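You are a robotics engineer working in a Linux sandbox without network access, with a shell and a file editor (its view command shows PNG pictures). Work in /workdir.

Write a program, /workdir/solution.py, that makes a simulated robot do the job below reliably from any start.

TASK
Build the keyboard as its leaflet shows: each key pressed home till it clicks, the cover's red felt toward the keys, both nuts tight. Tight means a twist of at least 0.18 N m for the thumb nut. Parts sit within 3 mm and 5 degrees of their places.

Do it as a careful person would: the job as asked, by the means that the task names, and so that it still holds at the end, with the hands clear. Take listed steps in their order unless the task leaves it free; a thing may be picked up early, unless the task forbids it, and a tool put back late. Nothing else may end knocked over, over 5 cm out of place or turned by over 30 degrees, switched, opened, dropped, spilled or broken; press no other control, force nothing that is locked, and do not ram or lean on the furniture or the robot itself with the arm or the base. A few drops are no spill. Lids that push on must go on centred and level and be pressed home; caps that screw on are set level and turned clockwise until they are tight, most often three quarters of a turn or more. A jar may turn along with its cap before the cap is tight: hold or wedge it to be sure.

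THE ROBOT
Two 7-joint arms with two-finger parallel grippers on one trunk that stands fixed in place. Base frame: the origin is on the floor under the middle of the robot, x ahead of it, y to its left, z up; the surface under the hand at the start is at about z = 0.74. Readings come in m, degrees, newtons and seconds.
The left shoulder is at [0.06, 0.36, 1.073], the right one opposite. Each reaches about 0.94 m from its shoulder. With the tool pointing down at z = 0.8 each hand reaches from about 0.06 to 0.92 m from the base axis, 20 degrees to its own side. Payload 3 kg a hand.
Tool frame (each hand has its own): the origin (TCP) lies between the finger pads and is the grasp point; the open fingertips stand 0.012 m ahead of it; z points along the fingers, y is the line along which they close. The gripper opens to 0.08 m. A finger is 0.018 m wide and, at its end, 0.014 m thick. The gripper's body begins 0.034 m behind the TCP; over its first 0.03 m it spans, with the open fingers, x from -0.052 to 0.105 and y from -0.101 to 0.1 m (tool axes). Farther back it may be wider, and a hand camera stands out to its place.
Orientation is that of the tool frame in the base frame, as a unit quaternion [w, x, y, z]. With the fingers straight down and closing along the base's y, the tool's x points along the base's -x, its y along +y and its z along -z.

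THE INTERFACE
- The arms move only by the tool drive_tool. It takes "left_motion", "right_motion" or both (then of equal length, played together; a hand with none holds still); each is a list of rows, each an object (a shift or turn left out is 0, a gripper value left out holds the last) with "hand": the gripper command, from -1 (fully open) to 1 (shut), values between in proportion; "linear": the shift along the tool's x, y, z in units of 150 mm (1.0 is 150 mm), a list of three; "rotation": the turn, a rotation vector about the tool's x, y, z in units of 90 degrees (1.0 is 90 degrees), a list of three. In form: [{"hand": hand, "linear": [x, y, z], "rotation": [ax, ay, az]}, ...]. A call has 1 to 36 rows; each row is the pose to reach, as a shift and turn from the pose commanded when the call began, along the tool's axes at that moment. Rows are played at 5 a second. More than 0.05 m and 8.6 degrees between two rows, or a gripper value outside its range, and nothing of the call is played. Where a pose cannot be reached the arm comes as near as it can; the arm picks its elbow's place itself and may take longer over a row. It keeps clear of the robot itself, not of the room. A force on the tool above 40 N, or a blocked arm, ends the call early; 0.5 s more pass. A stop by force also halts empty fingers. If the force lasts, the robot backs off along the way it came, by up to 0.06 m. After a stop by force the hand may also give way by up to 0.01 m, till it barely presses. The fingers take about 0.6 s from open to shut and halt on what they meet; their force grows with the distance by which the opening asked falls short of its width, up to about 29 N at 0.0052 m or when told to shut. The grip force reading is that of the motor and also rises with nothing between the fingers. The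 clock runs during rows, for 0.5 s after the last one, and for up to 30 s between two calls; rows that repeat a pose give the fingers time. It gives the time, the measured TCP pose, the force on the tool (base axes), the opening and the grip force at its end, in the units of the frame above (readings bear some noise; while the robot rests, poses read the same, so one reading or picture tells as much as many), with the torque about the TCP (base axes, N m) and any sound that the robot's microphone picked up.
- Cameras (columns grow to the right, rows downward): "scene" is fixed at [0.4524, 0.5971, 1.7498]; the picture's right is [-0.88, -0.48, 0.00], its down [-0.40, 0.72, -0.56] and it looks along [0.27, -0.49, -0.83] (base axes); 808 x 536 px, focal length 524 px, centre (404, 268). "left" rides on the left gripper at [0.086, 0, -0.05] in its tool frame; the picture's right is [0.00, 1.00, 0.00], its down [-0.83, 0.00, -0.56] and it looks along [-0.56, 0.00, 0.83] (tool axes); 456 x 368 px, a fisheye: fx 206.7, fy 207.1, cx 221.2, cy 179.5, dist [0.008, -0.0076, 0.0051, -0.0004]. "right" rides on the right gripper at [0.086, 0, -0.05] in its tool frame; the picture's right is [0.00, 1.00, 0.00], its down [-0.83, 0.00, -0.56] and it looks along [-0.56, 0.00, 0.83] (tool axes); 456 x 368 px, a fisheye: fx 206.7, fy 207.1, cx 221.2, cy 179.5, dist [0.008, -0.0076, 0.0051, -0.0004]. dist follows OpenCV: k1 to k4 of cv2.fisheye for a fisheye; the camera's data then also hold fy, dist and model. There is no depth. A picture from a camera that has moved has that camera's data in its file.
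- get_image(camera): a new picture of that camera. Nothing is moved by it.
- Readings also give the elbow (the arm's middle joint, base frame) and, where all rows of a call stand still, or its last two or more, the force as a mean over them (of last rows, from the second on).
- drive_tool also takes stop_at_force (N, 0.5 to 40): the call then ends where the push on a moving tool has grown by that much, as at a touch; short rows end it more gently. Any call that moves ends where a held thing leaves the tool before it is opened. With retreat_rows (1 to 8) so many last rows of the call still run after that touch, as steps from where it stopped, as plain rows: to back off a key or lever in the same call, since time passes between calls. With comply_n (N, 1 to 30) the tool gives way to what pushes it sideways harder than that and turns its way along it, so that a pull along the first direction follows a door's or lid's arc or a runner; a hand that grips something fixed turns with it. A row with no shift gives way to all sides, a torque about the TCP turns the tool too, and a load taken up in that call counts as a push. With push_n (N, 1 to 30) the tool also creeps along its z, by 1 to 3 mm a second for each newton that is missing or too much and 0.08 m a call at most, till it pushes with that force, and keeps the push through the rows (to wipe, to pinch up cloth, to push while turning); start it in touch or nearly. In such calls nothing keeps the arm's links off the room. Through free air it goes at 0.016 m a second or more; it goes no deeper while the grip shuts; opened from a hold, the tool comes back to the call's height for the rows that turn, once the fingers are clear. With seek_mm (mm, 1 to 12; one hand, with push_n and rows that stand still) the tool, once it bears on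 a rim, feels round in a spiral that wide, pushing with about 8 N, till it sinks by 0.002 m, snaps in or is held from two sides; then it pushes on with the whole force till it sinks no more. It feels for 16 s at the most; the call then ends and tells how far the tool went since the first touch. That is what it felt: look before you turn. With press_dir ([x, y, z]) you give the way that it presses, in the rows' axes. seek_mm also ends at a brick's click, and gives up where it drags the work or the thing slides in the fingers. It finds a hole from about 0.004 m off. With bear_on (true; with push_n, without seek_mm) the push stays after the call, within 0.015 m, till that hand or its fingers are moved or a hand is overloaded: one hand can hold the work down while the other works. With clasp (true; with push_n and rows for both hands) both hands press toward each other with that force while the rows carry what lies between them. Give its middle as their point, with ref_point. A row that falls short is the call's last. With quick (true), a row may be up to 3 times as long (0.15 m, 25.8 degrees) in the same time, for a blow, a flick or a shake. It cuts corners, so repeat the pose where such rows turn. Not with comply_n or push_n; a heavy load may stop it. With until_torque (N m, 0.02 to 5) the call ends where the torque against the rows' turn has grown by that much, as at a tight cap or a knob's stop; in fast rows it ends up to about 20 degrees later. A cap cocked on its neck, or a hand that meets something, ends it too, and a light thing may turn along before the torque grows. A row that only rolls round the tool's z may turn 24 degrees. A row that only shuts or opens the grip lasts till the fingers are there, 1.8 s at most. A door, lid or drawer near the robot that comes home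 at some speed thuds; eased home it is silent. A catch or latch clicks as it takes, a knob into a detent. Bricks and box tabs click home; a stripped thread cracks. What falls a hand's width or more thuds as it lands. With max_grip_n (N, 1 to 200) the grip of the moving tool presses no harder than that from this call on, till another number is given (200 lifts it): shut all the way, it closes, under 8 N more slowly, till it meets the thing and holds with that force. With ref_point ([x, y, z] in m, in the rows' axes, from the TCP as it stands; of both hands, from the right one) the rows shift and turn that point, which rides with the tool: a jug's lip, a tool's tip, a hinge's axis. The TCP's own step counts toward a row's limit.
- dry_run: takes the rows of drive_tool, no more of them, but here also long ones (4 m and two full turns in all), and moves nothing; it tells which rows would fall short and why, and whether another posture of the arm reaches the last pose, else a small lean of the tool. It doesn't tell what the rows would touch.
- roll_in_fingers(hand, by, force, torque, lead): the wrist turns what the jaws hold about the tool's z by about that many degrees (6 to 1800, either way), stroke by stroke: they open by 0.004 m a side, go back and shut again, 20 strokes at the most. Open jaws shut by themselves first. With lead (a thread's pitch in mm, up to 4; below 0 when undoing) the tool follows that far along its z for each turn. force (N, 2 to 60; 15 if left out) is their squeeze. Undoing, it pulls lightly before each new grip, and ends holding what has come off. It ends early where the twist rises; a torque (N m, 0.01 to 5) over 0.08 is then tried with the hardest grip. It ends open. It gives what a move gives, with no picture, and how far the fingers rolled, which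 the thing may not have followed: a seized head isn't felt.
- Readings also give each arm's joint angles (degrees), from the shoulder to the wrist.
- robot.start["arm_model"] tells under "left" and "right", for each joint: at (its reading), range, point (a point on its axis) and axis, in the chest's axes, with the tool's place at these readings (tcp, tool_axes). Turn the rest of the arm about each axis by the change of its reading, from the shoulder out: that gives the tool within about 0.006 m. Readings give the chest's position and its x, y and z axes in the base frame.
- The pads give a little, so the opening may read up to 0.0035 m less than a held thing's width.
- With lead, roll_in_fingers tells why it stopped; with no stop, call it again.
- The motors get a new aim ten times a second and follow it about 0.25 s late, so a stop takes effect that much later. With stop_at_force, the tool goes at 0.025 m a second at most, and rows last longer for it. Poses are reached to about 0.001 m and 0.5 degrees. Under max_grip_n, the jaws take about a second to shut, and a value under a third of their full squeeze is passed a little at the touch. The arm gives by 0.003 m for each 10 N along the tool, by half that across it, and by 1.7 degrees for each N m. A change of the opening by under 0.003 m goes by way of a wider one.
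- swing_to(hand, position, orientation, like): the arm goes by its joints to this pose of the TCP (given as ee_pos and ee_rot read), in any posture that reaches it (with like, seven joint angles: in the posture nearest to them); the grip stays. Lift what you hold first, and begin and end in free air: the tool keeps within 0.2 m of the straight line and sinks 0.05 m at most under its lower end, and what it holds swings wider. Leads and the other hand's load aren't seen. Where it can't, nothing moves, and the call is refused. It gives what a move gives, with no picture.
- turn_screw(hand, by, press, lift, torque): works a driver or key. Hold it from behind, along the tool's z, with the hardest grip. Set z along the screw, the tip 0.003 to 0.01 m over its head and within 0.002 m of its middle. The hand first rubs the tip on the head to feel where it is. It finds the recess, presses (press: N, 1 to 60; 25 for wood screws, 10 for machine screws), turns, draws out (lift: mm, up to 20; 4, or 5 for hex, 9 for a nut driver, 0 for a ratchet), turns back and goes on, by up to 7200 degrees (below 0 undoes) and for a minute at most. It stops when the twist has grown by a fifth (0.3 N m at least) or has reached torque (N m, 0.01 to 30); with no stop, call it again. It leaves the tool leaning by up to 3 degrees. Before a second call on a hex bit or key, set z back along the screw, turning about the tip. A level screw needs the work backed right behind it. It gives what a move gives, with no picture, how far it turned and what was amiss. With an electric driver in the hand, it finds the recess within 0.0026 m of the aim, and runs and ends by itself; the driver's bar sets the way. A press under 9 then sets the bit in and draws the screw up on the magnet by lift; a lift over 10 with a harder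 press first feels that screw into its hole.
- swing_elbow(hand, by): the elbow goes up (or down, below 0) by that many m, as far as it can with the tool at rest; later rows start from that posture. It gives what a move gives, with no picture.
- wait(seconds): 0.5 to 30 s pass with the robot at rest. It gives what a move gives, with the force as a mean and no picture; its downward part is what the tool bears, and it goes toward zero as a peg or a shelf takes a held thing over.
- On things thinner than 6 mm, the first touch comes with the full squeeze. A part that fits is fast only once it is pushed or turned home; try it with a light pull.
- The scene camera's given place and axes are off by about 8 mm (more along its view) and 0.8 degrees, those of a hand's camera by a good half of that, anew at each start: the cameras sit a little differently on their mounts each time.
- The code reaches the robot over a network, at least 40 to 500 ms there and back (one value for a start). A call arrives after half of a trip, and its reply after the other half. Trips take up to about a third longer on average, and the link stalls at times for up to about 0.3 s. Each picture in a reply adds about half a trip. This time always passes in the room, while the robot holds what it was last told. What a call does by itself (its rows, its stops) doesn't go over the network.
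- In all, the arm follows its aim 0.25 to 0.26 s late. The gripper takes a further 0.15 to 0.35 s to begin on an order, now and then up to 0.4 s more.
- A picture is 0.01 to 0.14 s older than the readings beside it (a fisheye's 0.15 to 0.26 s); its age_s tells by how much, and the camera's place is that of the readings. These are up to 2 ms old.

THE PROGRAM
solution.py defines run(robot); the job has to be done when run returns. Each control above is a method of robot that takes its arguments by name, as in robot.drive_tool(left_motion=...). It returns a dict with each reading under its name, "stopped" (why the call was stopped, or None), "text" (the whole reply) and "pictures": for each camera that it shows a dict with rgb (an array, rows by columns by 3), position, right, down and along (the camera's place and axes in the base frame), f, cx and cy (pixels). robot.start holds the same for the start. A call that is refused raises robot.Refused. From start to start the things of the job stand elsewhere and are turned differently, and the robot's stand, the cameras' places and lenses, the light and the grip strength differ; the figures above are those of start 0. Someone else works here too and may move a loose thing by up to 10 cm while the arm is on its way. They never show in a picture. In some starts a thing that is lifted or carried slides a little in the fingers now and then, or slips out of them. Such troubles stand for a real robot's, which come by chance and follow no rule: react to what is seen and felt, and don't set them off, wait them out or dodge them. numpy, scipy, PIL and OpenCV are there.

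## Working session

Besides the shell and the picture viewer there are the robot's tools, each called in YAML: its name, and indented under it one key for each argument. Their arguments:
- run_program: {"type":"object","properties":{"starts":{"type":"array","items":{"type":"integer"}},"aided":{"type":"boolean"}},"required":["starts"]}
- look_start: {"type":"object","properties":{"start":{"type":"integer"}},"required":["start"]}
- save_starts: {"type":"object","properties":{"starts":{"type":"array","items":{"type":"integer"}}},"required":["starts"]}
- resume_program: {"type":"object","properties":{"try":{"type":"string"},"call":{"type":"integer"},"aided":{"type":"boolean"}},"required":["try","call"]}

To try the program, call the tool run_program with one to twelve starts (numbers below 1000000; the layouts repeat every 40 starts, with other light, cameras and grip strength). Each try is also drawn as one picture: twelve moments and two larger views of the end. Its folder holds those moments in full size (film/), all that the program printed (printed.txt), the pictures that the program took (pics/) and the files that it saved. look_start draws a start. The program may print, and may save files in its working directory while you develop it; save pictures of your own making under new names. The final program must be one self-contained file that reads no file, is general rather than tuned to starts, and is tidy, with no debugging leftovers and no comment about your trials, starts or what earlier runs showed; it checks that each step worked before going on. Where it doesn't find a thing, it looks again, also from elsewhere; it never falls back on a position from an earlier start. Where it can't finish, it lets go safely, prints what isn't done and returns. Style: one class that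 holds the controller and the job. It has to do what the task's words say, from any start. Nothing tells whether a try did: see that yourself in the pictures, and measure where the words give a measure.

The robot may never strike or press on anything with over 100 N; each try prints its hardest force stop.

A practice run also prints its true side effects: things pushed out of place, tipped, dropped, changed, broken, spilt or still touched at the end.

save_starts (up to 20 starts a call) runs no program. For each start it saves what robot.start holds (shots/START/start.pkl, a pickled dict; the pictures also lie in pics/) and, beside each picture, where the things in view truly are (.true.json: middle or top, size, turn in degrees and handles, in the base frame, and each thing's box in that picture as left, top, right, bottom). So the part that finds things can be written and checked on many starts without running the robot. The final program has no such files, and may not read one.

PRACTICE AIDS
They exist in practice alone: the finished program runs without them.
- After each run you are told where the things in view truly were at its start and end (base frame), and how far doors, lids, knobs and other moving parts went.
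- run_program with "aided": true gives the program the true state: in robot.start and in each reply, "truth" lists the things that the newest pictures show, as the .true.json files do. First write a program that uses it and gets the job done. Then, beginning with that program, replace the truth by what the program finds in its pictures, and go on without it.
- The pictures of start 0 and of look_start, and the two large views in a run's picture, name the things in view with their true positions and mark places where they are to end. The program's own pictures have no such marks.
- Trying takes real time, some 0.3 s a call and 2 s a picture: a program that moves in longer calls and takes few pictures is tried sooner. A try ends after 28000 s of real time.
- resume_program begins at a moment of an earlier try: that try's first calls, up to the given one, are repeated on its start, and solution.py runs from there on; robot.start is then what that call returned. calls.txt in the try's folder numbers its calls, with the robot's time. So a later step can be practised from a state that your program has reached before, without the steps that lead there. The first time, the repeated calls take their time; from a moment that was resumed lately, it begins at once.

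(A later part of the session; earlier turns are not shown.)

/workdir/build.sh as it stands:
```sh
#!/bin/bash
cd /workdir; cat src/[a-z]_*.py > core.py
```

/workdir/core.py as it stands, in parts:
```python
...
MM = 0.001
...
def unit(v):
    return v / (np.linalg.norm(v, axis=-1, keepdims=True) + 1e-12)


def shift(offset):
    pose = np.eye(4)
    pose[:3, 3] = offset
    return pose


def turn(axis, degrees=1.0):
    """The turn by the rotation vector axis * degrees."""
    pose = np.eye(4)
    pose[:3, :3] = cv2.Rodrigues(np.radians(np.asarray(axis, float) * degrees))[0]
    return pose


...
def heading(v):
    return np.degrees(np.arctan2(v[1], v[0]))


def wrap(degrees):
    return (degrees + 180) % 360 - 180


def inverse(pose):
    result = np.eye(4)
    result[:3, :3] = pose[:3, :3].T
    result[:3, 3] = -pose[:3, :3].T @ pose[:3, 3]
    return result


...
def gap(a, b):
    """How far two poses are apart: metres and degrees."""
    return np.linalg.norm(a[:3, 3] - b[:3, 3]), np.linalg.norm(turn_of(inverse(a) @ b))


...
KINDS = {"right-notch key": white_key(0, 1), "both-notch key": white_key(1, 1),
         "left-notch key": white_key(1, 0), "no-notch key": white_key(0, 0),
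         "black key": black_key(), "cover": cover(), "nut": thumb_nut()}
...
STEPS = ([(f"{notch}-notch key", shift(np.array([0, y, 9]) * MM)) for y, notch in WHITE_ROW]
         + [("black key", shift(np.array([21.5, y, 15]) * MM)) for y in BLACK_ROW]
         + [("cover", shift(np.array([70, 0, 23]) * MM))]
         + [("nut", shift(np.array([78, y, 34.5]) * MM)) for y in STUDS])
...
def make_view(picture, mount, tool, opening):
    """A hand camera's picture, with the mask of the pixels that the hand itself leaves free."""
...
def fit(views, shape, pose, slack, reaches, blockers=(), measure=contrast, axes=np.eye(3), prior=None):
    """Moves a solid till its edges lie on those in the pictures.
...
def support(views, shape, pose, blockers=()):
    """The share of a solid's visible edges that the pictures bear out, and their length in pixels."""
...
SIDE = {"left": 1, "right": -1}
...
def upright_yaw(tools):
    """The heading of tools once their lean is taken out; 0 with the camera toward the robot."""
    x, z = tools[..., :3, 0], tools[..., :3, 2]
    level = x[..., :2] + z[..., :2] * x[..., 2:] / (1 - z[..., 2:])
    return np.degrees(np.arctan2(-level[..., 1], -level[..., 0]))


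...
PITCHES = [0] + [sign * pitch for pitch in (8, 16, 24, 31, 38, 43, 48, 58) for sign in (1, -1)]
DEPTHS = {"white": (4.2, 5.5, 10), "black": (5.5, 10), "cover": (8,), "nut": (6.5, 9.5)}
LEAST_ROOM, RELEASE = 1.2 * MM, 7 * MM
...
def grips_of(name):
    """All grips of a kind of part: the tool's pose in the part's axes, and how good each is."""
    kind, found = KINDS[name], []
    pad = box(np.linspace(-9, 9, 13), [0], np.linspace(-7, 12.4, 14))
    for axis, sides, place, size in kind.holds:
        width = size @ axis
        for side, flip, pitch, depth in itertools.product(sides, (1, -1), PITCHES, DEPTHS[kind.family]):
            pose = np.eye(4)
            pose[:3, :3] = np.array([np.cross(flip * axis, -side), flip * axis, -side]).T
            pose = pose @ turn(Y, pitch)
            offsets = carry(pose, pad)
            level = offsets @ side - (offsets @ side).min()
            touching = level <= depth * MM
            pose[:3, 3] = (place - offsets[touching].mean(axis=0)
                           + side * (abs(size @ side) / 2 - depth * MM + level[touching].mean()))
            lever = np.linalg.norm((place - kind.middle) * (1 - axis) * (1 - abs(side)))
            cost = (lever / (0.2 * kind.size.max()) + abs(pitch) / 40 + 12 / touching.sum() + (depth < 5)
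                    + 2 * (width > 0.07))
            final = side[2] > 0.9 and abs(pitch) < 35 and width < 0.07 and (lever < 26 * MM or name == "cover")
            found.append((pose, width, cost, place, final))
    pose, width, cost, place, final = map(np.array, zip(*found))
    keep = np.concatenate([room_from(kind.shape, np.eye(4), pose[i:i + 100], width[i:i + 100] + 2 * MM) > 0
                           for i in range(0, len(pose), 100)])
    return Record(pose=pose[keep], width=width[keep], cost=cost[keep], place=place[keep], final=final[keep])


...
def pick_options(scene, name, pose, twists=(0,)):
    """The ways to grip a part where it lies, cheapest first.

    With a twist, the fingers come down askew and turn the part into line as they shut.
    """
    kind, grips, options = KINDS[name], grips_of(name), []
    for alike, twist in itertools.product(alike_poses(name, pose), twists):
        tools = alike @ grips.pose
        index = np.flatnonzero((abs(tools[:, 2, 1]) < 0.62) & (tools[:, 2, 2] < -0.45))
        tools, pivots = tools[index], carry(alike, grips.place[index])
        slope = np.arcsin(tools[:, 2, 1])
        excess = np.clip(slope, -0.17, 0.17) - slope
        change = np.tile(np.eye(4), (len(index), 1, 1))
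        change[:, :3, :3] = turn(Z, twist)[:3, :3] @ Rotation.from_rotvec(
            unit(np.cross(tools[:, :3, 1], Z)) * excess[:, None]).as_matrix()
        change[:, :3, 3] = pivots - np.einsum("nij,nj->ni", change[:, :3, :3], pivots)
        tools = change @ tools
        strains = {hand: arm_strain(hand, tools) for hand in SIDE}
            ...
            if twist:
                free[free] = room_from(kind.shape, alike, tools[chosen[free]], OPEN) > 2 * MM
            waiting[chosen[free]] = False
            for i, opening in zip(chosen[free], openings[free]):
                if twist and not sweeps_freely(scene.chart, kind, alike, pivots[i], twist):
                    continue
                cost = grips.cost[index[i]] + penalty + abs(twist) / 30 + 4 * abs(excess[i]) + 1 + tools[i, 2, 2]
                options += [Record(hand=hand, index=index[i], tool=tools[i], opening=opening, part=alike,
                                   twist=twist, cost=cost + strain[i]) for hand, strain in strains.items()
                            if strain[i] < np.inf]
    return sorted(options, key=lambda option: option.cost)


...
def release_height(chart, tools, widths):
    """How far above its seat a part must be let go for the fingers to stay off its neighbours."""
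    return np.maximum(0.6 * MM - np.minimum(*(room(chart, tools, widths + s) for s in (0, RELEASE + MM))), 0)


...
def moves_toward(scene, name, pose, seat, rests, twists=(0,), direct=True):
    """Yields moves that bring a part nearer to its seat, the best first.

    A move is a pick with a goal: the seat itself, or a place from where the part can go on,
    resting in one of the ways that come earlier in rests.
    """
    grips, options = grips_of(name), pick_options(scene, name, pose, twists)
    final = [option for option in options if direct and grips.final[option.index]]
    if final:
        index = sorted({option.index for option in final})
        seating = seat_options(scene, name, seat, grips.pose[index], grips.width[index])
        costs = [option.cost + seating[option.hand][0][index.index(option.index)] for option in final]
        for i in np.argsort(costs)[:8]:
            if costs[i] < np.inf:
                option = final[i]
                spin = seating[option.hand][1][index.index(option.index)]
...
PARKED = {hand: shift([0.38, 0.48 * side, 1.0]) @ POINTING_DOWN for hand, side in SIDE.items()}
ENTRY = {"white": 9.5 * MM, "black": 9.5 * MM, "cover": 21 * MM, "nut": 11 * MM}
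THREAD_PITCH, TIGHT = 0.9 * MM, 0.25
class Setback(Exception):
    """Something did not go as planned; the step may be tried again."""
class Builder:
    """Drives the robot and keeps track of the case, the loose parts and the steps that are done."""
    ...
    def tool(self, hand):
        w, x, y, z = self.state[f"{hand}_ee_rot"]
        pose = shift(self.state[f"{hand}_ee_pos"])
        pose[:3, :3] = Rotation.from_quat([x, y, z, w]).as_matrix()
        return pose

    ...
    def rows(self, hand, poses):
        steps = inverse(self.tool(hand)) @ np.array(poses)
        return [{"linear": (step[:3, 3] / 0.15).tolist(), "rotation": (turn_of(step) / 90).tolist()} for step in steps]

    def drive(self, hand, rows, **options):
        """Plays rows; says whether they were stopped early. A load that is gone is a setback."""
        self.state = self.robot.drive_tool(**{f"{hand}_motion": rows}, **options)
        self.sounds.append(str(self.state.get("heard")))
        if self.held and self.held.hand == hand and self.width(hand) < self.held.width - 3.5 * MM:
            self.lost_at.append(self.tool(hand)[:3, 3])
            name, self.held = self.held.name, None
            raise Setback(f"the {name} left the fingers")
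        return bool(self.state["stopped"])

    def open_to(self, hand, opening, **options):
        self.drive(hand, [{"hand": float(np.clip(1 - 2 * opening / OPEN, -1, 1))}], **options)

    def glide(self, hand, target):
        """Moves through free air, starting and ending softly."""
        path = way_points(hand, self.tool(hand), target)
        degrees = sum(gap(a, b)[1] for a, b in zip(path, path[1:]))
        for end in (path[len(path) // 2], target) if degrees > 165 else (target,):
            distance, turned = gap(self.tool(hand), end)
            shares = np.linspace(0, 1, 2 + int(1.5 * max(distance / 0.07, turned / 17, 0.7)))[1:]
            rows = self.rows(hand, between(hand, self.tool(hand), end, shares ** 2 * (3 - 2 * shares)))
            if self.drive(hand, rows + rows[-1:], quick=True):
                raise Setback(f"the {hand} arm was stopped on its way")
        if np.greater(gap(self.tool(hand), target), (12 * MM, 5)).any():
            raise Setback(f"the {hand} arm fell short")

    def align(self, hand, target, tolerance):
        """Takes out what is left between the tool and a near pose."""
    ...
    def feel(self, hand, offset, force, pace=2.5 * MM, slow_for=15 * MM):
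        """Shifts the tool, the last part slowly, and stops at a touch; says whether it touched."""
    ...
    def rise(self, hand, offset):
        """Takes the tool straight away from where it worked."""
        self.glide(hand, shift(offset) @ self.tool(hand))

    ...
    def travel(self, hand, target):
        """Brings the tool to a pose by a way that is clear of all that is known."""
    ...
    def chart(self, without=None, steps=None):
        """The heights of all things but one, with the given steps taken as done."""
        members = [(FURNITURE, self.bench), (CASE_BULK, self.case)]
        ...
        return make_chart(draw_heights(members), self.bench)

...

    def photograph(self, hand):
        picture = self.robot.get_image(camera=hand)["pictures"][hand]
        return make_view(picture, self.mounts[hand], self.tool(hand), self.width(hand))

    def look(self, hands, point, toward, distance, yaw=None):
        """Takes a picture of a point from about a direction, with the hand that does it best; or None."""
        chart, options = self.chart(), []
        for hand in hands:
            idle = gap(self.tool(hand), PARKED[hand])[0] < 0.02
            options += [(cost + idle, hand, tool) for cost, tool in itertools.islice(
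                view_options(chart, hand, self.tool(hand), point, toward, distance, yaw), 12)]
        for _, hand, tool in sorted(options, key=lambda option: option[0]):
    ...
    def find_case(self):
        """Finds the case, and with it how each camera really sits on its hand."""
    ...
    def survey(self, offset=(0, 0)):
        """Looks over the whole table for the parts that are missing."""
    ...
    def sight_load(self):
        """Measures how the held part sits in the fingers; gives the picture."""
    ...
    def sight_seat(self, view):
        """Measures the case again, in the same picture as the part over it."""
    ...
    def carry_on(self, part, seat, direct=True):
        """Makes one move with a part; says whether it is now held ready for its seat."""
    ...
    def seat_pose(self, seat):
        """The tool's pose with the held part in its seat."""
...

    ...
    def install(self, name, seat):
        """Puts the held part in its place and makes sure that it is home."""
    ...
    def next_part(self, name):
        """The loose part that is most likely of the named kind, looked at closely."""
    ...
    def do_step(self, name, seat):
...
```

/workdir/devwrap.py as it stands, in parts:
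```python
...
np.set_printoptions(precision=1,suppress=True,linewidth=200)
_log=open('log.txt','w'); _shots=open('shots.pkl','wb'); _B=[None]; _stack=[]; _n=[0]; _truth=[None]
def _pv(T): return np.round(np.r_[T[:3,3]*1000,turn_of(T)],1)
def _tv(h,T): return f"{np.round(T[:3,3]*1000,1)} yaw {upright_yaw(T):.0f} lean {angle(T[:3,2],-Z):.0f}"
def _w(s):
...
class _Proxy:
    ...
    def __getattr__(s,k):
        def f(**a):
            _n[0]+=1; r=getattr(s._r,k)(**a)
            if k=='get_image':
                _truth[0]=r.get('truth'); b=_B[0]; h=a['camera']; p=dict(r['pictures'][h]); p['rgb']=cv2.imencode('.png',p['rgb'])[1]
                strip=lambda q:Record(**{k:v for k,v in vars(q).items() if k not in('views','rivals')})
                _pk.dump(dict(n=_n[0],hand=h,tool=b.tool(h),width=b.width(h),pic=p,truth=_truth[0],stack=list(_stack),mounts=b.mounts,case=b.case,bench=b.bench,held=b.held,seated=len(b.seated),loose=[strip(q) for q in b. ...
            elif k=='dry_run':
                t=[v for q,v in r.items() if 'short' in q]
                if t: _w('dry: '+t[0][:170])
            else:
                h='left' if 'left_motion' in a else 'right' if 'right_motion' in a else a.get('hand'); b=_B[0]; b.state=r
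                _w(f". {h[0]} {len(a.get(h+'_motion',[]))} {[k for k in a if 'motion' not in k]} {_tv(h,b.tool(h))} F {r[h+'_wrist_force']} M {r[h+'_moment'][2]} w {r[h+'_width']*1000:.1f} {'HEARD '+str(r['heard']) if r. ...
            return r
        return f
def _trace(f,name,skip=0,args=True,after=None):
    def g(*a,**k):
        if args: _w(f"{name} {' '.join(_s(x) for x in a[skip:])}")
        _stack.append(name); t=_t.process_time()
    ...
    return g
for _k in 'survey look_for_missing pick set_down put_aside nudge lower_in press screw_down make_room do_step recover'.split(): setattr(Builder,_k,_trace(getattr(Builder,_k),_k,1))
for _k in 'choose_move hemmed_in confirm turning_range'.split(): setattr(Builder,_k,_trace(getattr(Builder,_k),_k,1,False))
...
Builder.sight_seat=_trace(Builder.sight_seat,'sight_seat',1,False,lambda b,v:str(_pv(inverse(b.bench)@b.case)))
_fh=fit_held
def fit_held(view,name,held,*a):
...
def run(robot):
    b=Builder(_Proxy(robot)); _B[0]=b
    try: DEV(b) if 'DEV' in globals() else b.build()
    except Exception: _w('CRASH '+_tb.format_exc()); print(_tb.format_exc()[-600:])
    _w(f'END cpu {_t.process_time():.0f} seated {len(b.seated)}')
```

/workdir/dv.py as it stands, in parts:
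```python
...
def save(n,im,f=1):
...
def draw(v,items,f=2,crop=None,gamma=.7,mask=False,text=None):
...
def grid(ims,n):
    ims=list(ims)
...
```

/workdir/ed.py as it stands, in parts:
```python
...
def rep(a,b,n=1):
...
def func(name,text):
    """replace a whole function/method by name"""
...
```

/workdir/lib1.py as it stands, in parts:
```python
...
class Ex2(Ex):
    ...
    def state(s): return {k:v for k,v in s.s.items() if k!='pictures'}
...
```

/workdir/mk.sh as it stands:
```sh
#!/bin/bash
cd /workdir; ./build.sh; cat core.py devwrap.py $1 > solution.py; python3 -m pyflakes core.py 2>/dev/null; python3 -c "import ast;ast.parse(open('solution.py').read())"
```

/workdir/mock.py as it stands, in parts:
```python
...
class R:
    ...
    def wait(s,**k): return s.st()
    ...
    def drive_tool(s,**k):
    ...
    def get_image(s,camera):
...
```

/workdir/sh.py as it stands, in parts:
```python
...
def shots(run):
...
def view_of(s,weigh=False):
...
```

```bash
cd /workdir; python3 - <<'E'
from ed import *
func('fit_held','''
def fit_held(view, name, held):
    """Where a gripped part sits in the tool frame, and whether it slid or swung between the pads."""
    shape, axes, before = KINDS[name].shape, view.tool[:3, :3], view.tool @ held
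    firm = fit([view], shape, before, (1.5, 0.5, 0.4, 1, 0.6, 0.6), (5, 4, 3, 2, 1.5), axes=axes)
    found = [(support([view], shape, firm)[0] + 0.07, firm)]
    slide = held[:3, 0] * [1, 0, 1] if abs(held[1, 0]) < 0.5 else X
    for distance, swing in itertools.product((0, 3, -3, 7, -7, 12, -12), (0, 6, -6)):
        start = view.tool @ shift(distance * MM * slide) @ turn(Y, swing) @ held
        pose = fit([view], shape, start, (3, 0.5, 2, 1, 3, 0.7), (5, 4, 3, 2, 1.5), axes=axes)
        distance, degrees = gap(pose, before)
        found.append((support([view], shape, pose)[0] - distance / 0.4 - degrees / 400, pose))
    pose = max(found, key=lambda each: each[0])[1]
    return inverse(view.tool) @ pose, bool(np.greater(gap(pose, before), (2 * MM, 2)).any())
''')
func('photograph','''
    def photograph(self, hand):
        """Takes a picture once the arm has come to rest."""
        for _ in range(4):
            before, self.state = self.tool(hand), self.robot.wait(seconds=0.5)
            if np.less(gap(before, self.tool(hand)), (0.6 * MM, 0.2)).all():
                break
        self.check_load()
        picture = self.robot.get_image(camera=hand)["pictures"][hand]
        return make_view(picture, self.mounts[hand], self.tool(hand), self.width(hand))
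''')
func('drive','''
    def drive(self, hand, rows, **options):
        """Plays rows; says whether they were stopped early."""
        self.state = self.robot.drive_tool(**{f"{hand}_motion": rows}, **options)
        self.sounds.append(str(self.state.get("heard")))
        self.check_load()
        return bool(self.state["stopped"])

    def check_load(self):
        held = self.held
        if held and self.width(held.hand) < held.width - 3.5 * MM:
            self.lost_at.append(self.tool(held.hand)[:3, 3])
            self.held = None
            raise Setback(f"the {held.name} left the fingers")
''')
rep("rows + rows[-1:], quick=True","rows + rows[-1:] * 3, quick=True")
rep('"white": (4.2, 5.5, 10), "black": (5.5, 10),','"white": (4.2, 5.5, 10, 14), "black": (5.5, 10, 16),')
rep('''            final = side[2] > 0.9 and abs(pitch) < 35 and width < 0.07 and (lever < 26 * MM or name == "cover")
            found.append((pose, width, cost, place, final))
    pose, width, cost, place, final = map(np.array, zip(*found))
''','''            final = (side[2] > 0.9 and abs(pitch) < 35 and width < 0.07 and (lever < 26 * MM or name == "cover")
                     and (depth > 14 or kind.family != "black"))
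            found.append((pose, width, cost, place, final, depth - 18 * abs(np.sin(np.radians(pitch))) > 1.5))
    pose, width, cost, place, final, deep = map(np.array, zip(*found))
''')
rep("place=place[keep], final=final[keep])","place=place[keep], final=final[keep],\n                  deep=deep[keep])")
rep("(tools[:, 2, 2] < -0.45))\n        tools, pivots","(tools[:, 2, 2] < -0.45) & (grips.deep | (not twist)))\n        tools, pivots")
rep("twist=twist, cost=cost + strain[i])","twist=twist, square=not twist and abs(excess[i]) < 0.04, cost=cost + strain[i])\n                           ")
rep("if direct and grips.final[option.index]]","if direct and option.square and grips.final[option.index]]")
rep('ENTRY = {"white": 9.5 * MM, "black": 9.5 * MM, "cover": 21 * MM, "nut": 11 * MM}','''# How far above its seat a part first meets the case, and from where down it is caught on its pins or studs.
ENTRY = {"white": (9.4 * MM, 7.8 * MM), "black": (18 * MM, 7.8 * MM), "cover": (21 * MM, 14 * MM), "nut": (11 * MM, 7.5 * MM)}
SEARCH_STEPS = np.array([(0, 0, 0), (0, 0, 0), (1.2, 0, 0), (-1.2, 0, 0), (0, 0.9, 0), (0, -0.9, 0)]) * MM''')
func('lower_in','''
    def sink(self, hand, target):
        """Lets the tool down gently to a pose, yielding to what guides it, till it is there or stuck."""
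        offset = target[:3, 3] - self.tool(hand)[:3, 3]
        for _ in range(5):
            before = self.tool(hand)[2, 3]
            stopped = self.feel(hand, offset, 3, pace=max(0.7 * MM, -offset[2] / 30), slow_for=1)
            force, left = np.array(self.state[f"{hand}_wrist_force"]) * [1, 1, 0], self.tool(hand)[2, 3] - target[2, 3]
            if not stopped or left < 0.5 * MM or before - self.tool(hand)[2, 3] < 0.4 * MM:
                return
            offset = -left * Z
            if np.linalg.norm(force) > 1.5:
                self.drive(hand, self.rows(hand, [shift(0.7 * MM * unit(force)) @ self.tool(hand)]))

    def lower_in(self, seat):
        """Lowers the held part over its pins or studs, as far as the fingers can go with it."""
        held, hand = self.held, self.held.hand
        entry, caught = ENTRY[KINDS[held.name].family]
        hover = shift(max(entry + 9 * MM, 24 * MM) * Z)
        self.travel(hand, hover @ self.seat_pose(seat))
        for step in SEARCH_STEPS:
            for _ in range(2):
                self.sight_seat(self.sight_load())
                part = inverse(self.case) @ self.tool(hand) @ held.pose
                spin = turn(Z, heading(part[:3, 0]) if held.name == "nut" else 0)
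                target = self.case @ shift(step) @ seat @ spin @ inverse(held.pose)
                if np.less(gap(self.tool(hand), hover @ target), (5 * MM, 3)).all():
                    break
                self.glide(hand, hover @ target)
            lift = release_height(self.chart(), target[None], held.width)[0]
            if lift > caught + 0.4 * MM:
                raise Setback(f"the {held.name} sits too deep in the fingers")
            over = shift((entry + 3 * MM) * Z) @ target
            self.align(hand, hover @ target, 1.5 * MM)
            if not self.feel(hand, over[:3, 3] - self.tool(hand)[:3, 3], 3, pace=1.5 * MM, slow_for=8 * MM):
                self.align(hand, over, 0.7 * MM)
                self.sink(hand, shift(lift * Z) @ target)
            if step.any() and held.name in ("nut", "cover") and self.tool(hand)[2, 3] - target[2, 3] > caught:
                self.drive(hand, [{}] * 2, push_n=6, seek_mm=3, press_dir=(-self.tool(hand)[2, :3]).tolist())
            height = self.tool(hand)[2, 3] - target[2, 3]
            if height < max(lift + 0.4 * MM, caught):
                return target
            if abs(height - entry) < 4 * MM and height - entry > 0.8 * MM:
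                held.gripped = shift((entry - height) * self.tool(hand)[2, :3]) @ held.pose
            self.glide(hand, hover @ target)
        raise Setback(f"the {held.name} does not go into its place")
''')
s=open('devwrap.py').read()
s=s.replace("b=_B[0]; b.state=r\n","b=_B[0]; b.state=r\n                if k=='wait':\n                    d=max(np.linalg.norm(np.array(r[q+'_ee_pos'])-_last[0][q+'_ee_pos']) for q in SIDE); _last[0]=r\n                    if d>.0005: _w(f'. wait {d*1000:.1f}')\n                    return r\n                _last[0]=r\n")
s=s.replace("_truth=[None]\n","_truth=[None]; _last=[None]\n").replace("b=Builder(_Proxy(robot));","b=Builder(_Proxy(robot)); _last[0]=robot.start;")
s=s.replace("_w(f'END cpu","import resource; _w(f'END rss {resource.getrusage(0).ru_maxrss//1024} cpu")
open('devwrap.py','w').write(s)
E
cat > x2.py <<'E'
def DEV(b):
    b.find_case(); b.survey(); name,seat=STEPS[7]
    part=b.next_part(name); t=min([t for t in _truth[0] if t['name']=='white piano key'],key=lambda t:np.linalg.norm(t['centre']-part.pose[:3,3]))
    if abs(wrap(heading(part.pose[:3,0])-t['yaw']-90))<90: part.pose=part.pose@turn(Z,180)
    global alike_poses
    ap=alike_poses; alike_poses=lambda n,p:[p] if n=='no-notch key' else ap(n,p)
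    if b.carry_on(part,b.case@seat): b.install(name,seat); b.seated.append((name,seat))
    b.do_step(*STEPS[13])
    sw=b.swing
    def swing(hand,axis,degrees,pace,lead=0,**o):
        if o.get('until_torque')==TIGHT:
            for k in range(40):
                sw(hand,axis,-1.5,2); b.state=b.robot.wait(seconds=.5); _w(f"TQ {upright_yaw(b.tool(hand)):.1f} {b.state[hand+'_moment']} {b.state[hand+'_wrist_force']}")
                if abs(b.state[hand+'_moment'][2])>.3: return True
            return False
        return sw(hand,axis,degrees,pace,lead,**o)
    b.swing=swing; b.do_step(*STEPS[14]); b.swing=sw; b.do_step(*STEPS[15])
    h=min(SIDE,key=lambda h:b.tool(h)[2,3]); b.feel(h,-45*MM*Z,4); b.open_to(h,0); b.swing=swing; swing(h,(b.case@STEPS[15][1])[:3,3],0,0,until_torque=TIGHT); b.open_to(h,.035); b.rise(h,.05*Z)
E
./mk.sh x2.py
```

```text
(no output)
```

run_program:
  starts: [3]
  aided: true

```text
start 3: the program ran to its end; ended at 1049 s after 753 calls; force stops 0; side effects: none; picture: runs/016_start3/film.png
truly, at the start (base frame, m): hinge cover middle [0.497, -0.12, 0.757], turned 2.0 degrees; white piano key middle [0.741, 0.492, 0.749], turned 125.0 degrees; white piano key middle [0.487, 0.33, 0.759], turned -84.0 degrees; white piano key middle [0.567, 0.472, 0.757], turned -31.0 degrees; white piano key middle [0.595, 0.227, 0.761], turned -93.0 degrees; white piano key middle [0.75, 0.395, 0.761], turned -87.0 degrees; white piano key middle [0.801, 0.303, 0.761], turned 124.0 degrees; white piano key middle [0.75, 0.227, 0.761], turned -93.0 degrees; white piano key middle [0.523, 0.09, 0.761], turned -23.0 degrees; black piano key middle [0.78, -0.247, 0.767], turned 144.0 degrees; black piano key middle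 [0.737, -0.376, 0.755], turned 124.0 degrees; black piano key middle [0.564, -0.215, 0.767], turned 95.0 degrees; black piano key middle [0.796, -0.066, 0.767], turned 19.0 degrees; black piano key middle [0.76, -0.31, 0.767], turned -88.0 degrees; thumb nut middle [0.525, -0.042, 0.758], turned -137.0 degrees; thumb nut middle [0.643, -0.383, 0.746], turned -138.0 degrees
truly, at the end (base frame, m): hinge cover middle [0.729, 0.029, 0.79], turned -90.0 degrees; white piano key middle [0.741, 0.492, 0.749], turned 125.0 degrees; white piano key middle [0.486, 0.33, 0.759], turned -84.0 degrees; white piano key middle [0.567, 0.473, 0.756], turned -31.0 degrees; white piano key middle [0.595, 0.227, 0.761], turned -93.0 degrees; white piano key middle [0.75, 0.395, 0.761], turned -87.0 degrees; white piano key middle [0.801, 0.303, 0.761], turned 124.0 degrees; white piano key middle [0.75, 0.227, 0.761], turned -93.0 degrees; white piano key middle [0.659, -0.054, 0.775], turned 90.0 degrees; black piano key middle [0.78, -0.247, 0.767], turned 144.0 degrees; black piano key middle [0.737, -0.376, 0.755], turned 124.0 degrees; black piano key middle [0.564, -0.215, 0.767], turned 95.0 degrees; black piano key middle [0.796, -0.066, 0.767], turned 19.0 degrees; black piano key middle [0.76, -0.31, 0.767], turned -88.0 degrees; thumb nut middle [0.736, 0.099, 0.801], turned -151.0 degrees; thumb nut middle [0.737, -0.041, 0.801], turned 68.0 degrees
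Setback: the nut left the fingers
```

```bash
cd /workdir; W=125 ./lg 016 60 | grep -v "inspect\|confirm\|sight_seat\| pick \|choose\|look_for" | head -100; grep "wait" runs/016*/log.txt | wc -l;  grep "wait" runs/016*/log.txt | awk '{printf $NF" "}'
```

```text
 164.6 #103 fit_held 0.72 [1 0 0.2 -0.1 0 -0.1] | d [-0.4 -0.9 -0.6] yaw -179 tilt 0/1
 164.6 #103 lower_in [0 -82.2 9 0 0 0]
 169.9 #106 fit_held 0.79 [0 0 -0.8 0 1.9 -0.1] | d [-0.4 0.5 1.4] yaw -180 tilt 2/1
 172.9 #108  l 8 sf [656.1 -54 811.6] yaw 0 lean 1 F [0.2, -0.3, 0.3] M 0.02 w 21.5 STOP row 3 (left hand): force
 175.6 #111 fit_held 0.72 [0.1 0 0 0 0 0.1] | d [-0.1 0.6 2.2] yaw 180 tilt 2/2
 184.9 #116  l 20 sf [655.9 -55.1 794.7] yaw 0 lean 0 F [0.2, 0.4, 0.7] M 0.0 w 21.5 STOP row 14 (left hand): force
 186.6 #117  l 6 sf [655.8 -54.3 793.4] yaw 0 lean 0 F [0.0, 0.8, -0.1] M -0.01 w 21.5 STOP row 6 (left hand): force
 188.1 #118  l 5 sf [655.8 -54.3 793.4] yaw 0 lean 0 F [-0.4, 0.3, 0.2] M 0.01 w 21.5 STOP row 4 (left hand): force
 188.1 #118 lower_in = [656.1 -53.8 791.3 -0.3 179.9 0.1] 
 190.9 #120 press no-notch key [0 -82.2 9 0 0 0]
 196.6 #123  l 11 sf [659.9 -58.3 796.3] yaw 0 lean 0 F [-0.4, 0.9, 0.1] M -0.02 w 0.0 STOP row 10 (left hand): force
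 198.2 #124 press = -0.0001 
 198.2 #124 do_step cover [70 0 23 0 0 0]
 228.1 #142  l 16 sf [497.5 -121.5 764.1] yaw 2 lean 7 F [-0.3, -0.4, -0.1] M -0.01 w 63.5 STOP row 16 (left hand): force
 232.5 #146 fit_held 0.59 [0 0.3 0.1 0 0.1 -0.1] | d [0.5 0.2 -1] yaw -0 tilt 7/7
 232.5 #146 lower_in [70 0 23 0 0 0]
 240.5 #151 fit_held 0.57 [0.1 0.6 0 -0.3 -0.1 0] | d [-0.2 0.1 -1] yaw 0 tilt 0/0
 246.6 #154  l 32 sf [729.4 27.6 814.6] yaw -90 lean 0 F [-0.3, 0.2, -0.4] M -0.01 w 47.5 STOP row 9 (left hand): force
 248.7 #155  l 27 sf [729.4 27.5 811.4] yaw -90 lean 0 F [0.7, -0.2, -1.3] M 0.01 w 47.5 STOP row 7 (left hand): force
 251.2 #156  l 22 sf [729.1 27.5 806.7] yaw -90 lean 0 F [-1.1, -1.1, -0.2] M 0.02 w 47.5 STOP row 10 (left hand): force
 255.0 #158  l 15 sf [729.6 27.6 799.7] yaw -90 lean 0 F [0.4, -0.6, 0.7] M -0.05 w 47.5 STOP row 12 (left hand): force
 256.7 #159  l 5 sf [730.2 27.6 797.8] yaw -90 lean 0 F [-0.4, 0.0, -0.7] M -0.04 w 47.5 STOP row 5 (left hand): force
 256.7 #159 lower_in = [729.7 27.2 797 -126.9 -127.7 0.3] 
 259.5 #161 press cover [70 0 23 0 0 0]
 269.8 #166  l 11 sf [730.4 27.9 807.2] yaw 0 lean 0 F [0.1, 0.0, -0.2] M -0.05 w 0.0 STOP row 10 (left hand): force
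 271.4 #167 press = 0.0008 
 271.4 #167 do_step nut [78 70.5 34.5 0 0 0]
 300.6 #188 fit_held 0.76 [-0.1 0.1 0 0 0 0] | d [0.1 0.3 -0.4] yaw 68 tilt 0/0
 300.6 #188 lower_in [78 70.5 34.5 0 0 0]
 305.1 #191 fit_held 0.83 [-0.1 0 0 0 0 0] | d [0.4 -0.3 -1] yaw 67 tilt 0/0
 314.3 #197  l 21 sf [737.1 99.5 821.1] yaw -135 lean 0 F [0.2, 0.3, 0.3] M -0.01 w 23.5 STOP row 7 (left hand): force
 315.7 #198  l 18 sf [737.1 99.3 821.1] yaw -135 lean 0 F [-0.7, 0.5, 0.2] M 0.0 w 23.5 STOP row 4 (left hand): force
 318.4 #201 fit_held 0.83 [-0.1 -0.1 0 0 0 0] | d [-0.1 0.3 -0.2] yaw 67 tilt 0/0
 328.0 #207  l 21 sf [737.3 98.1 819.9] yaw -135 lean 0 F [0.6, 0.1, -1.3] M -0.01 w 23.5 STOP row 9 (left hand): force
 330.2 #208  l 16 sf [737.6 98.3 814.6] yaw -135 lean 0 F [-0.3, 0.6, 1.1] M 0.01 w 23.5 STOP row 8 (left hand): force
 331.3 #209  l 8 sf [737.6 98.3 814.6] yaw -135 lean 0 F [0.6, -0.1, 0.0] M 0.0 w 23.5 STOP row 2 (left hand): force
 331.3 #209 lower_in = [737.1 98.8 809.7 166.2 68.9 -0.4] cpu 2
 331.3 #209 screw_down [78 70.5 34.5 0 0 0]
 331.3 #209 turning_range = [-50, 190] 
 523.9 #333  l 8 ['quick', 'until_torque'] [737.1 97.1 808.8] yaw -92 lean 0 F [0.6, 0.4, -0.4] M 0.02 w 23.9 STOP row 7 (lef
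 532.5 #340 TQ -16.3 [-0.09, 0.11, 0.11] [1.6, -1.2, 1.7]
 534.4 #342 TQ -17.9 [0.02, -0.05, 0.06] [-1.0, 0.3, 3.3]
 536.3 #344 TQ -19.5 [0.09, -0.1, 0.06] [1.0, -1.9, 3.4]
 538.2 #346 TQ -21.0 [0.11, -0.1, 0.03] [-1.0, -0.8, 0.0]
 540.1 #348 TQ -22.4 [-0.12, 0.01, 0.06] [2.0, -3.5, 0.8]
 542.0 #350 TQ -23.8 [-0.16, 0.04, 0.05] [2.9, -1.6, 0.4]
 543.9 #352 TQ -25.4 [-0.11, 0.09, 0.09] [4.9, -1.7, 0.8]
 545.8 #354 TQ -26.8 [-0.13, 0.08, 0.15] [7.5, -2.5, -0.8]
 547.7 #356 TQ -28.2 [0.04, -0.02, 0.08] [2.0, -1.8, 1.7]
 549.6 #358 TQ -30.1 [-0.16, 0.05, 0.1] [1.9, -0.5, 0.1]
 551.5 #360 TQ -31.4 [-0.1, -0.02, 0.15] [1.2, -0.7, 0.5]
 553.4 #362 TQ -32.8 [-0.07, 0.12, 0.14] [0.4, -0.9, 2.3]
 555.3 #364 TQ -34.3 [-0.04, 0.1, 0.16] [-0.1, 0.2, 1.9]
 557.2 #366 TQ -35.7 [-0.12, 0.13, 0.11] [0.0, 0.0, 0.1]
 559.2 #368 TQ -37.4 [-0.01, 0.07, 0.06] [1.8, -3.3, 0.7]
 561.2 #370 TQ -38.8 [-0.11, 0.14, 0.1] [-2.4, -2.0, 0.5]
 563.1 #372 TQ -40.2 [0.04, -0.1, 0.06] [-3.4, -2.5, -0.2]
 564.9 #374 TQ -41.8 [0.08, -0.05, 0.21] [1.3, -1.1, 0.2]
 566.8 #376 TQ -43.2 [0.0, 0.11, 0.14] [0.5, -0.1, -1.0]
 568.8 #378 TQ -44.9 [0.08, -0.14, 0.09] [1.2, -0.5, -0.7]
 570.7 #380 TQ -46.3 [-0.12, 0.17, 0.17] [-0.2, -0.1, 0.1]
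 572.5 #382 TQ -47.6 [-0.12, 0.12, 0.17] [1.8, -1.3, 0.1]
 574.4 #384 TQ -49.3 [0.03, -0.02, 0.01] [-4.9, -1.0, 4.2]
 576.3 #386 TQ -50.9 [0.0, 0.03, 0.13] [1.8, -2.9, 0.9]
 578.2 #388 TQ -52.5 [0.05, -0.05, 0.01] [0.2, -2.6, 2.2]
 580.2 #390 TQ -54.1 [-0.16, 0.11, 0.06] [2.6, -2.7, -0.4]
 582.0 #392 TQ -55.4 [-0.06, 0.07, 0.14] [4.3, -3.3, 0.5]
 584.0 #394 TQ -56.9 [0.04, 0.08, 0.01] [-2.5, 1.2, 0.2]
 585.9 #396 TQ -58.4 [0.02, 0.01, 0.05] [2.6, -0.3, 0.6]
 587.8 #398 TQ -60.0 [0.13, -0.07, -0.05] [-1.0, 1.4, 0.8]
 589.7 #400 TQ -61.6 [0.08, -0.05, -0.08] [0.0, -0.3, -0.4]
 591.5 #402 TQ -63.3 [-0.01, -0.08, -0.1] [1.1, -1.0, 1.1]
 593.4 #404 TQ -64.4 [-0.13, 0.1, 0.0] [-0.5, 0.0, -0.1]
 595.3 #406 TQ -66.3 [-0.06, 0.03, -0.12] [-2.0, 0.2, 1.1]
 597.2 #408 TQ -67.4 [0.07, -0.09, -0.08] [-1.1, 1.0, 0.0]
 599.1 #410 TQ -69.4 [0.1, -0.08, -0.09] [-1.0, -0.3, 1.2]
 601.0 #412 TQ -70.6 [0.08, -0.04, -0.13] [0.7, -0.9, -0.8]
 602.9 #414 TQ -72.0 [0.14, -0.19, 0.0] [0.7, -0.5, 0.1]
 604.8 #416 TQ -73.5 [-0.11, -0.1, 0.13] [-1.3, -1.4, 1.1]
 606.7 #418 TQ -74.8 [0.04, 0.16, 0.12] [-2.3, 0.8, 4.5]
 616.4 #427 TQ -16.7 [-0.11, 0.04, 0.05] [0.4, 0.4, -0.3]
 618.3 #429 TQ -18.2 [0.2, 0.03, -0.09] [-1.7, 0.0, 1.0]
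 620.2 #431 TQ -19.3 [-0.05, -0.02, 0.0] [-2.5, 2.1, 1.1]
 622.1 #433 TQ -21.2 [-0.21, 0.03, -0.05] [1.0, 3.1, -0.5]
 624.0 #435 TQ -22.6 [0.01, -0.02, -0.11] [-2.0, 3.3, -0.8]
 625.9 #437 TQ -24.2 [0.2, 0.01, -0.16] [-1.0, 2.1, -0.3]
 627.8 #439 TQ -25.9 [-0.17, 0.04, -0.22] [3.2, 3.6, -0.5]
 629.7 #441 TQ -26.9 [-0.18, -0.01, 0.07] [2.4, 2.7, -0.5]
 631.5 #443 TQ -28.2 [0.21, 0.01, 0.14] [0.2, 6.2, 0.8]
 633.5 #445 TQ -29.5 [0.08, -0.12, 0.03] [1.9, 2.8, 0.6]
 635.4 #447 TQ -31.0 [-0.14, 0.18, 0.2] [4.3, 2.1, 0.9]
 637.3 #449 TQ -32.6 [0.12, -0.18, 0.07] [-0.7, -0.2, -0.5]
 639.9 #451 TQ -34.2 [-0.15, 0.24, 0.15] [-0.1, 0.3, -0.7]
 641.9 #453 TQ -35.6 [0.07, -0.12, 0.12] [-1.7, 0.2, -4.0]
 643.8 #455 TQ -37.0 [-0.09, 0.05, 0.15] [-1.3, 0.6, -2.9]
 645.6 #457 TQ -38.8 [0.09, 0.0, 0.25] [2.0, -0.5, -3.8]
 647.5 #459 TQ -40.0 [0.09, -0.04, 0.31] [2.1, -2.6, -5.4]
 649.8 #460 screw_down = 2326.4877 
 651.4 #461 do_step nut [78 -70.5 34.5 0 0 0]
 682.0 #482 fit_held 0.81 [0.9 0 -0.1 0 0 0] | d [0.5 -1.5 -0.5] yaw -21 tilt 0/0
1
0.6 
```

```bash
cd /workdir; grep -c HEARD runs/016*/log.txt; grep -i -c "snap" runs/016*/calls.txt; sed -n '120,124p' runs/016*/calls.txt | cut -c1-200; W=135 ./lg 016 482 | grep -v "inspect\|confirm\|sight_seat\| pick \|choose\|look_for" | awk '/TQ/{printf "%s %s; ", $4, $7; next} {print}' | head -60; ./lg 016 320 340 a | cut -c1-130
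```

```text
0
0
120 190.9 s drive_tool
121 192.3 s drive_tool
122 194.0 s drive_tool
123 196.6 s drive_tool
124 198.2 s drive_tool
 682.0 #482 fit_held 0.81 [0.9 0 -0.1 0 0 0] | d [0.5 -1.5 -0.5] yaw -21 tilt 0/0
 682.0 #482 lower_in [78 -70.5 34.5 0 0 0]
 685.4 #483  r 13 q [722.9 -90.6 832.4] yaw 17 lean 1 F [-0.3, 2.8, 0.7] M 0.03 w 0.0 STOP row 9 (right hand): the held thing left the 
 685.4 #483 SETBACK in lower_in: the nut left the fingers
 685.4 #483 recover the nut left the fingers
 722.8 #512 fit_held 0.82 [0 -0.1 0 0 0.1 0] | d [0.1 -1 -1.1] yaw -4 tilt 0/0
 722.8 #512 lower_in [78 -70.5 34.5 0 0 0]
 727.9 #515 fit_held 0.83 [-0.5 0 0.1 0 0 0] | d [0 -0.3 0.1] yaw -24 tilt 0/1
 735.3 #519  r 22 sf [738.8 -41.5 821.7] yaw 0 lean 1 F [-0.3, 0.5, 0.1] M -0.03 w 23.8 STOP row 8 (right hand): force
 736.5 #520  r 18 sf [739.1 -40.3 821.9] yaw 0 lean 1 F [-0.1, 0.0, -0.1] M -0.01 w 23.8 STOP row 3 (right hand): force
 739.2 #523 fit_held 0.83 [-0.5 0 0.1 0 0 0] | d [-0.2 0 -0.2] yaw -24 tilt 0/1
 748.3 #529  r 22 sf [738.5 -41 821.4] yaw 0 lean 0 F [0.1, 1.0, -0.4] M -0.02 w 23.8 STOP row 6 (right hand): force
 750.8 #530  r 17 sf [737.6 -40.3 815.4] yaw 0 lean 0 F [-1.7, -0.7, -1.6] M 0.03 w 23.4 STOP row 9 (right hand): force
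 753.1 #532  r 9 sf [737.6 -40.3 815.4] yaw 0 lean 0 F [0.0, 0.0, -0.8] M 0.02 w 23.4 STOP row 5 (right hand): force
 753.1 #532 lower_in = [739.2 -40.4 810.4 -0.5 179.9 -0.1] cpu 2
 753.1 #532 screw_down [78 -70.5 34.5 0 0 0]
 753.1 #532 turning_range = [-50, 190] 
 948.6 #661  r 8 ['quick', 'until_torque'] [738.7 -40.7 809.5] yaw 41 lean 0 F [-0.6, -0.3, 0.4] M -0.02 w 23.8 STOP row 6 (right hand)
 960.8 #667  r 36 ['until_torque'] [739.4 -42.4 810] yaw 99 lean 0 F [-0.6, -0.5, 0.0] M -0.02 w 24.5 STOP row 13 (right hand): the tor
 962.2 #668 screw_down = 2263.5951 
98.1 0.23]; 96.5 0.12]; 95.2 0.1]; 93.6 0.19]; 92.3 0.0]; 90.6 0.23]; 89.2 0.07]; 87.6 0.04]; 86.1 0.11]; 84.7 0.07]; 83.0 0.16]; 81.7 0.04]; 80.3 0.14]; 78.4 0.07]; 76.9 -0.01]; 75.2 0.1]; 74.0 0.07]; 72.3 0.06]; 70.7 -0.09]; 69.5 0.02]; 67.7 -0.07]; 66.2 -0.04]; 64.8 -0.08]; 63.3 -0.12]; 61.8 -0.22]; 60.0 -0.19]; 58.9 0.03]; 57.3 0.21]; 56.1 -0.08]; 54.6 0.2]; 53.0 0.26]; 51.7 0.22]; 49.9 0.27]; 48.7 0.17]; 47.2 0.27]; 45.8 0.23]; 44.0 0.26]; 42.9 0.28]; 41.0 0.28]; 39.8 0.14];  1048.9 #753 END rss 234 cpu 81 seated 4
 505.9 #320  l 2 [] [736.7 99.2 809] yaw -15 lean 0 F [0.8, 0.3, -0.3] M -0.01 w 31.6 
 506.9 #321  l 2 [] [737.5 99.7 810.1] yaw -15 lean 0 F [0.3, 0.2, -0.7] M 0.03 w 31.6 
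 508.0 #322  l 2 [] [736.6 99.1 810] yaw -15 lean 1 F [0.3, 0.4, -0.1] M -0.03 w 31.6 
 509.0 #323  l 2 [] [736.9 98.9 808.8] yaw -15 lean 0 F [-0.1, -0.2, 0.3] M 0.04 w 31.6 
 510.6 #324  l 1 ['max_grip_n'] [737.1 99.3 808.8] yaw -15 lean 0 F [0.1, 0.4, 0.5] M 0.03 w 25.1 
 512.8 #325  l 8 ['quick', 'until_torque'] [737.6 99.5 808.8] yaw -135 lean 0 F [-3.3, 2.9, 0.0] M 0.0 w 25.7 
 514.8 #326  l 1 [] [737.7 99.2 809.1] yaw -136 lean 0 F [-0.5, -0.5, -0.5] M 0.03 w 32.6 
 516.6 #327  l 6 q [736 99 808.4] yaw -14 lean 0 F [-0.6, -1.2, 0.1] M 0.02 w 31.9 
 517.6 #328  l 2 [] [736.2 98.8 808.6] yaw -15 lean 0 F [0.6, -0.4, -0.1] M -0.02 w 31.9 
 518.6 #329  l 2 [] [737 99.5 810.1] yaw -15 lean 0 F [0.2, 0.0, 0.1] M 0.0 w 31.9 
 519.6 #330  l 2 [] [736.2 98.9 808.6] yaw -15 lean 0 F [0.1, 0.5, -0.1] M -0.01 w 31.9 
 520.6 #331  l 2 [] [738.1 99.2 808.8] yaw -15 lean 0 F [-0.6, 0.9, 0.1] M 0.01 w 31.9 
 522.0 #332  l 1 ['max_grip_n'] [738.1 99.2 808.8] yaw -15 lean 0 F [0.7, 0.6, 0.1] M -0.04 w 25.1 
 523.9 #333  l 8 ['quick', 'until_torque'] [737.1 97.1 808.8] yaw -92 lean 0 F [0.6, 0.4, -0.4] M 0.02 w 23.9 STOP row 7 (left han
 525.9 #334  l 1 [] [737 97.2 808.7] yaw -92 lean 0 F [0.7, 0.0, 0.2] M -0.04 w 31.7 
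 527.3 #335  l 4 q [739 98.5 809.9] yaw -14 lean 0 F [0.4, -0.3, 0.2] M -0.02 w 31.7 
 528.3 #336  l 2 [] [736.7 98.5 809] yaw -15 lean 0 F [-0.1, 0.5, -0.2] M 0.02 w 31.7 
 529.4 #337  l 2 [] [737.4 99.1 808.6] yaw -15 lean 0 F [-0.6, 0.1, 0.5] M 0.01 w 31.7 
 530.6 #338  l 1 ['max_grip_n'] [737.5 99.4 808.5] yaw -15 lean 0 F [0.4, 0.5, -0.3] M 0.03 w 24.6 
 531.4 #339  l 1 [] [737.5 99.4 808.5] yaw -16 lean 0 F [1.5, -0.2, 2.8] M 0.07 w 24.6 
 532.5 #340 TQ -16.3 [-0.09, 0.11, 0.11] [1.6, -1.2, 1.7]
```

```bash
cd /workdir; export OMP_NUM_THREADS=1 OPENBLAS_NUM_THREADS=1; cat > u7.py <<'E'
from sh import *
ims=[]
for s in shots('016'):
    if 61<s['n']<112 and len(ims)<6:
        v=view_of(s); c=np.array([.523,.09,.761]) if not s['held'] else (s['tool']@s['held'].pose)[:3,3]
        ims.append(draw(v,[],f=2,gamma=1,crop=(c,110),text=str(s['n'])))
save('a',grid(ims,3))
E
python3 u7.py
```

```text
(no output)
```

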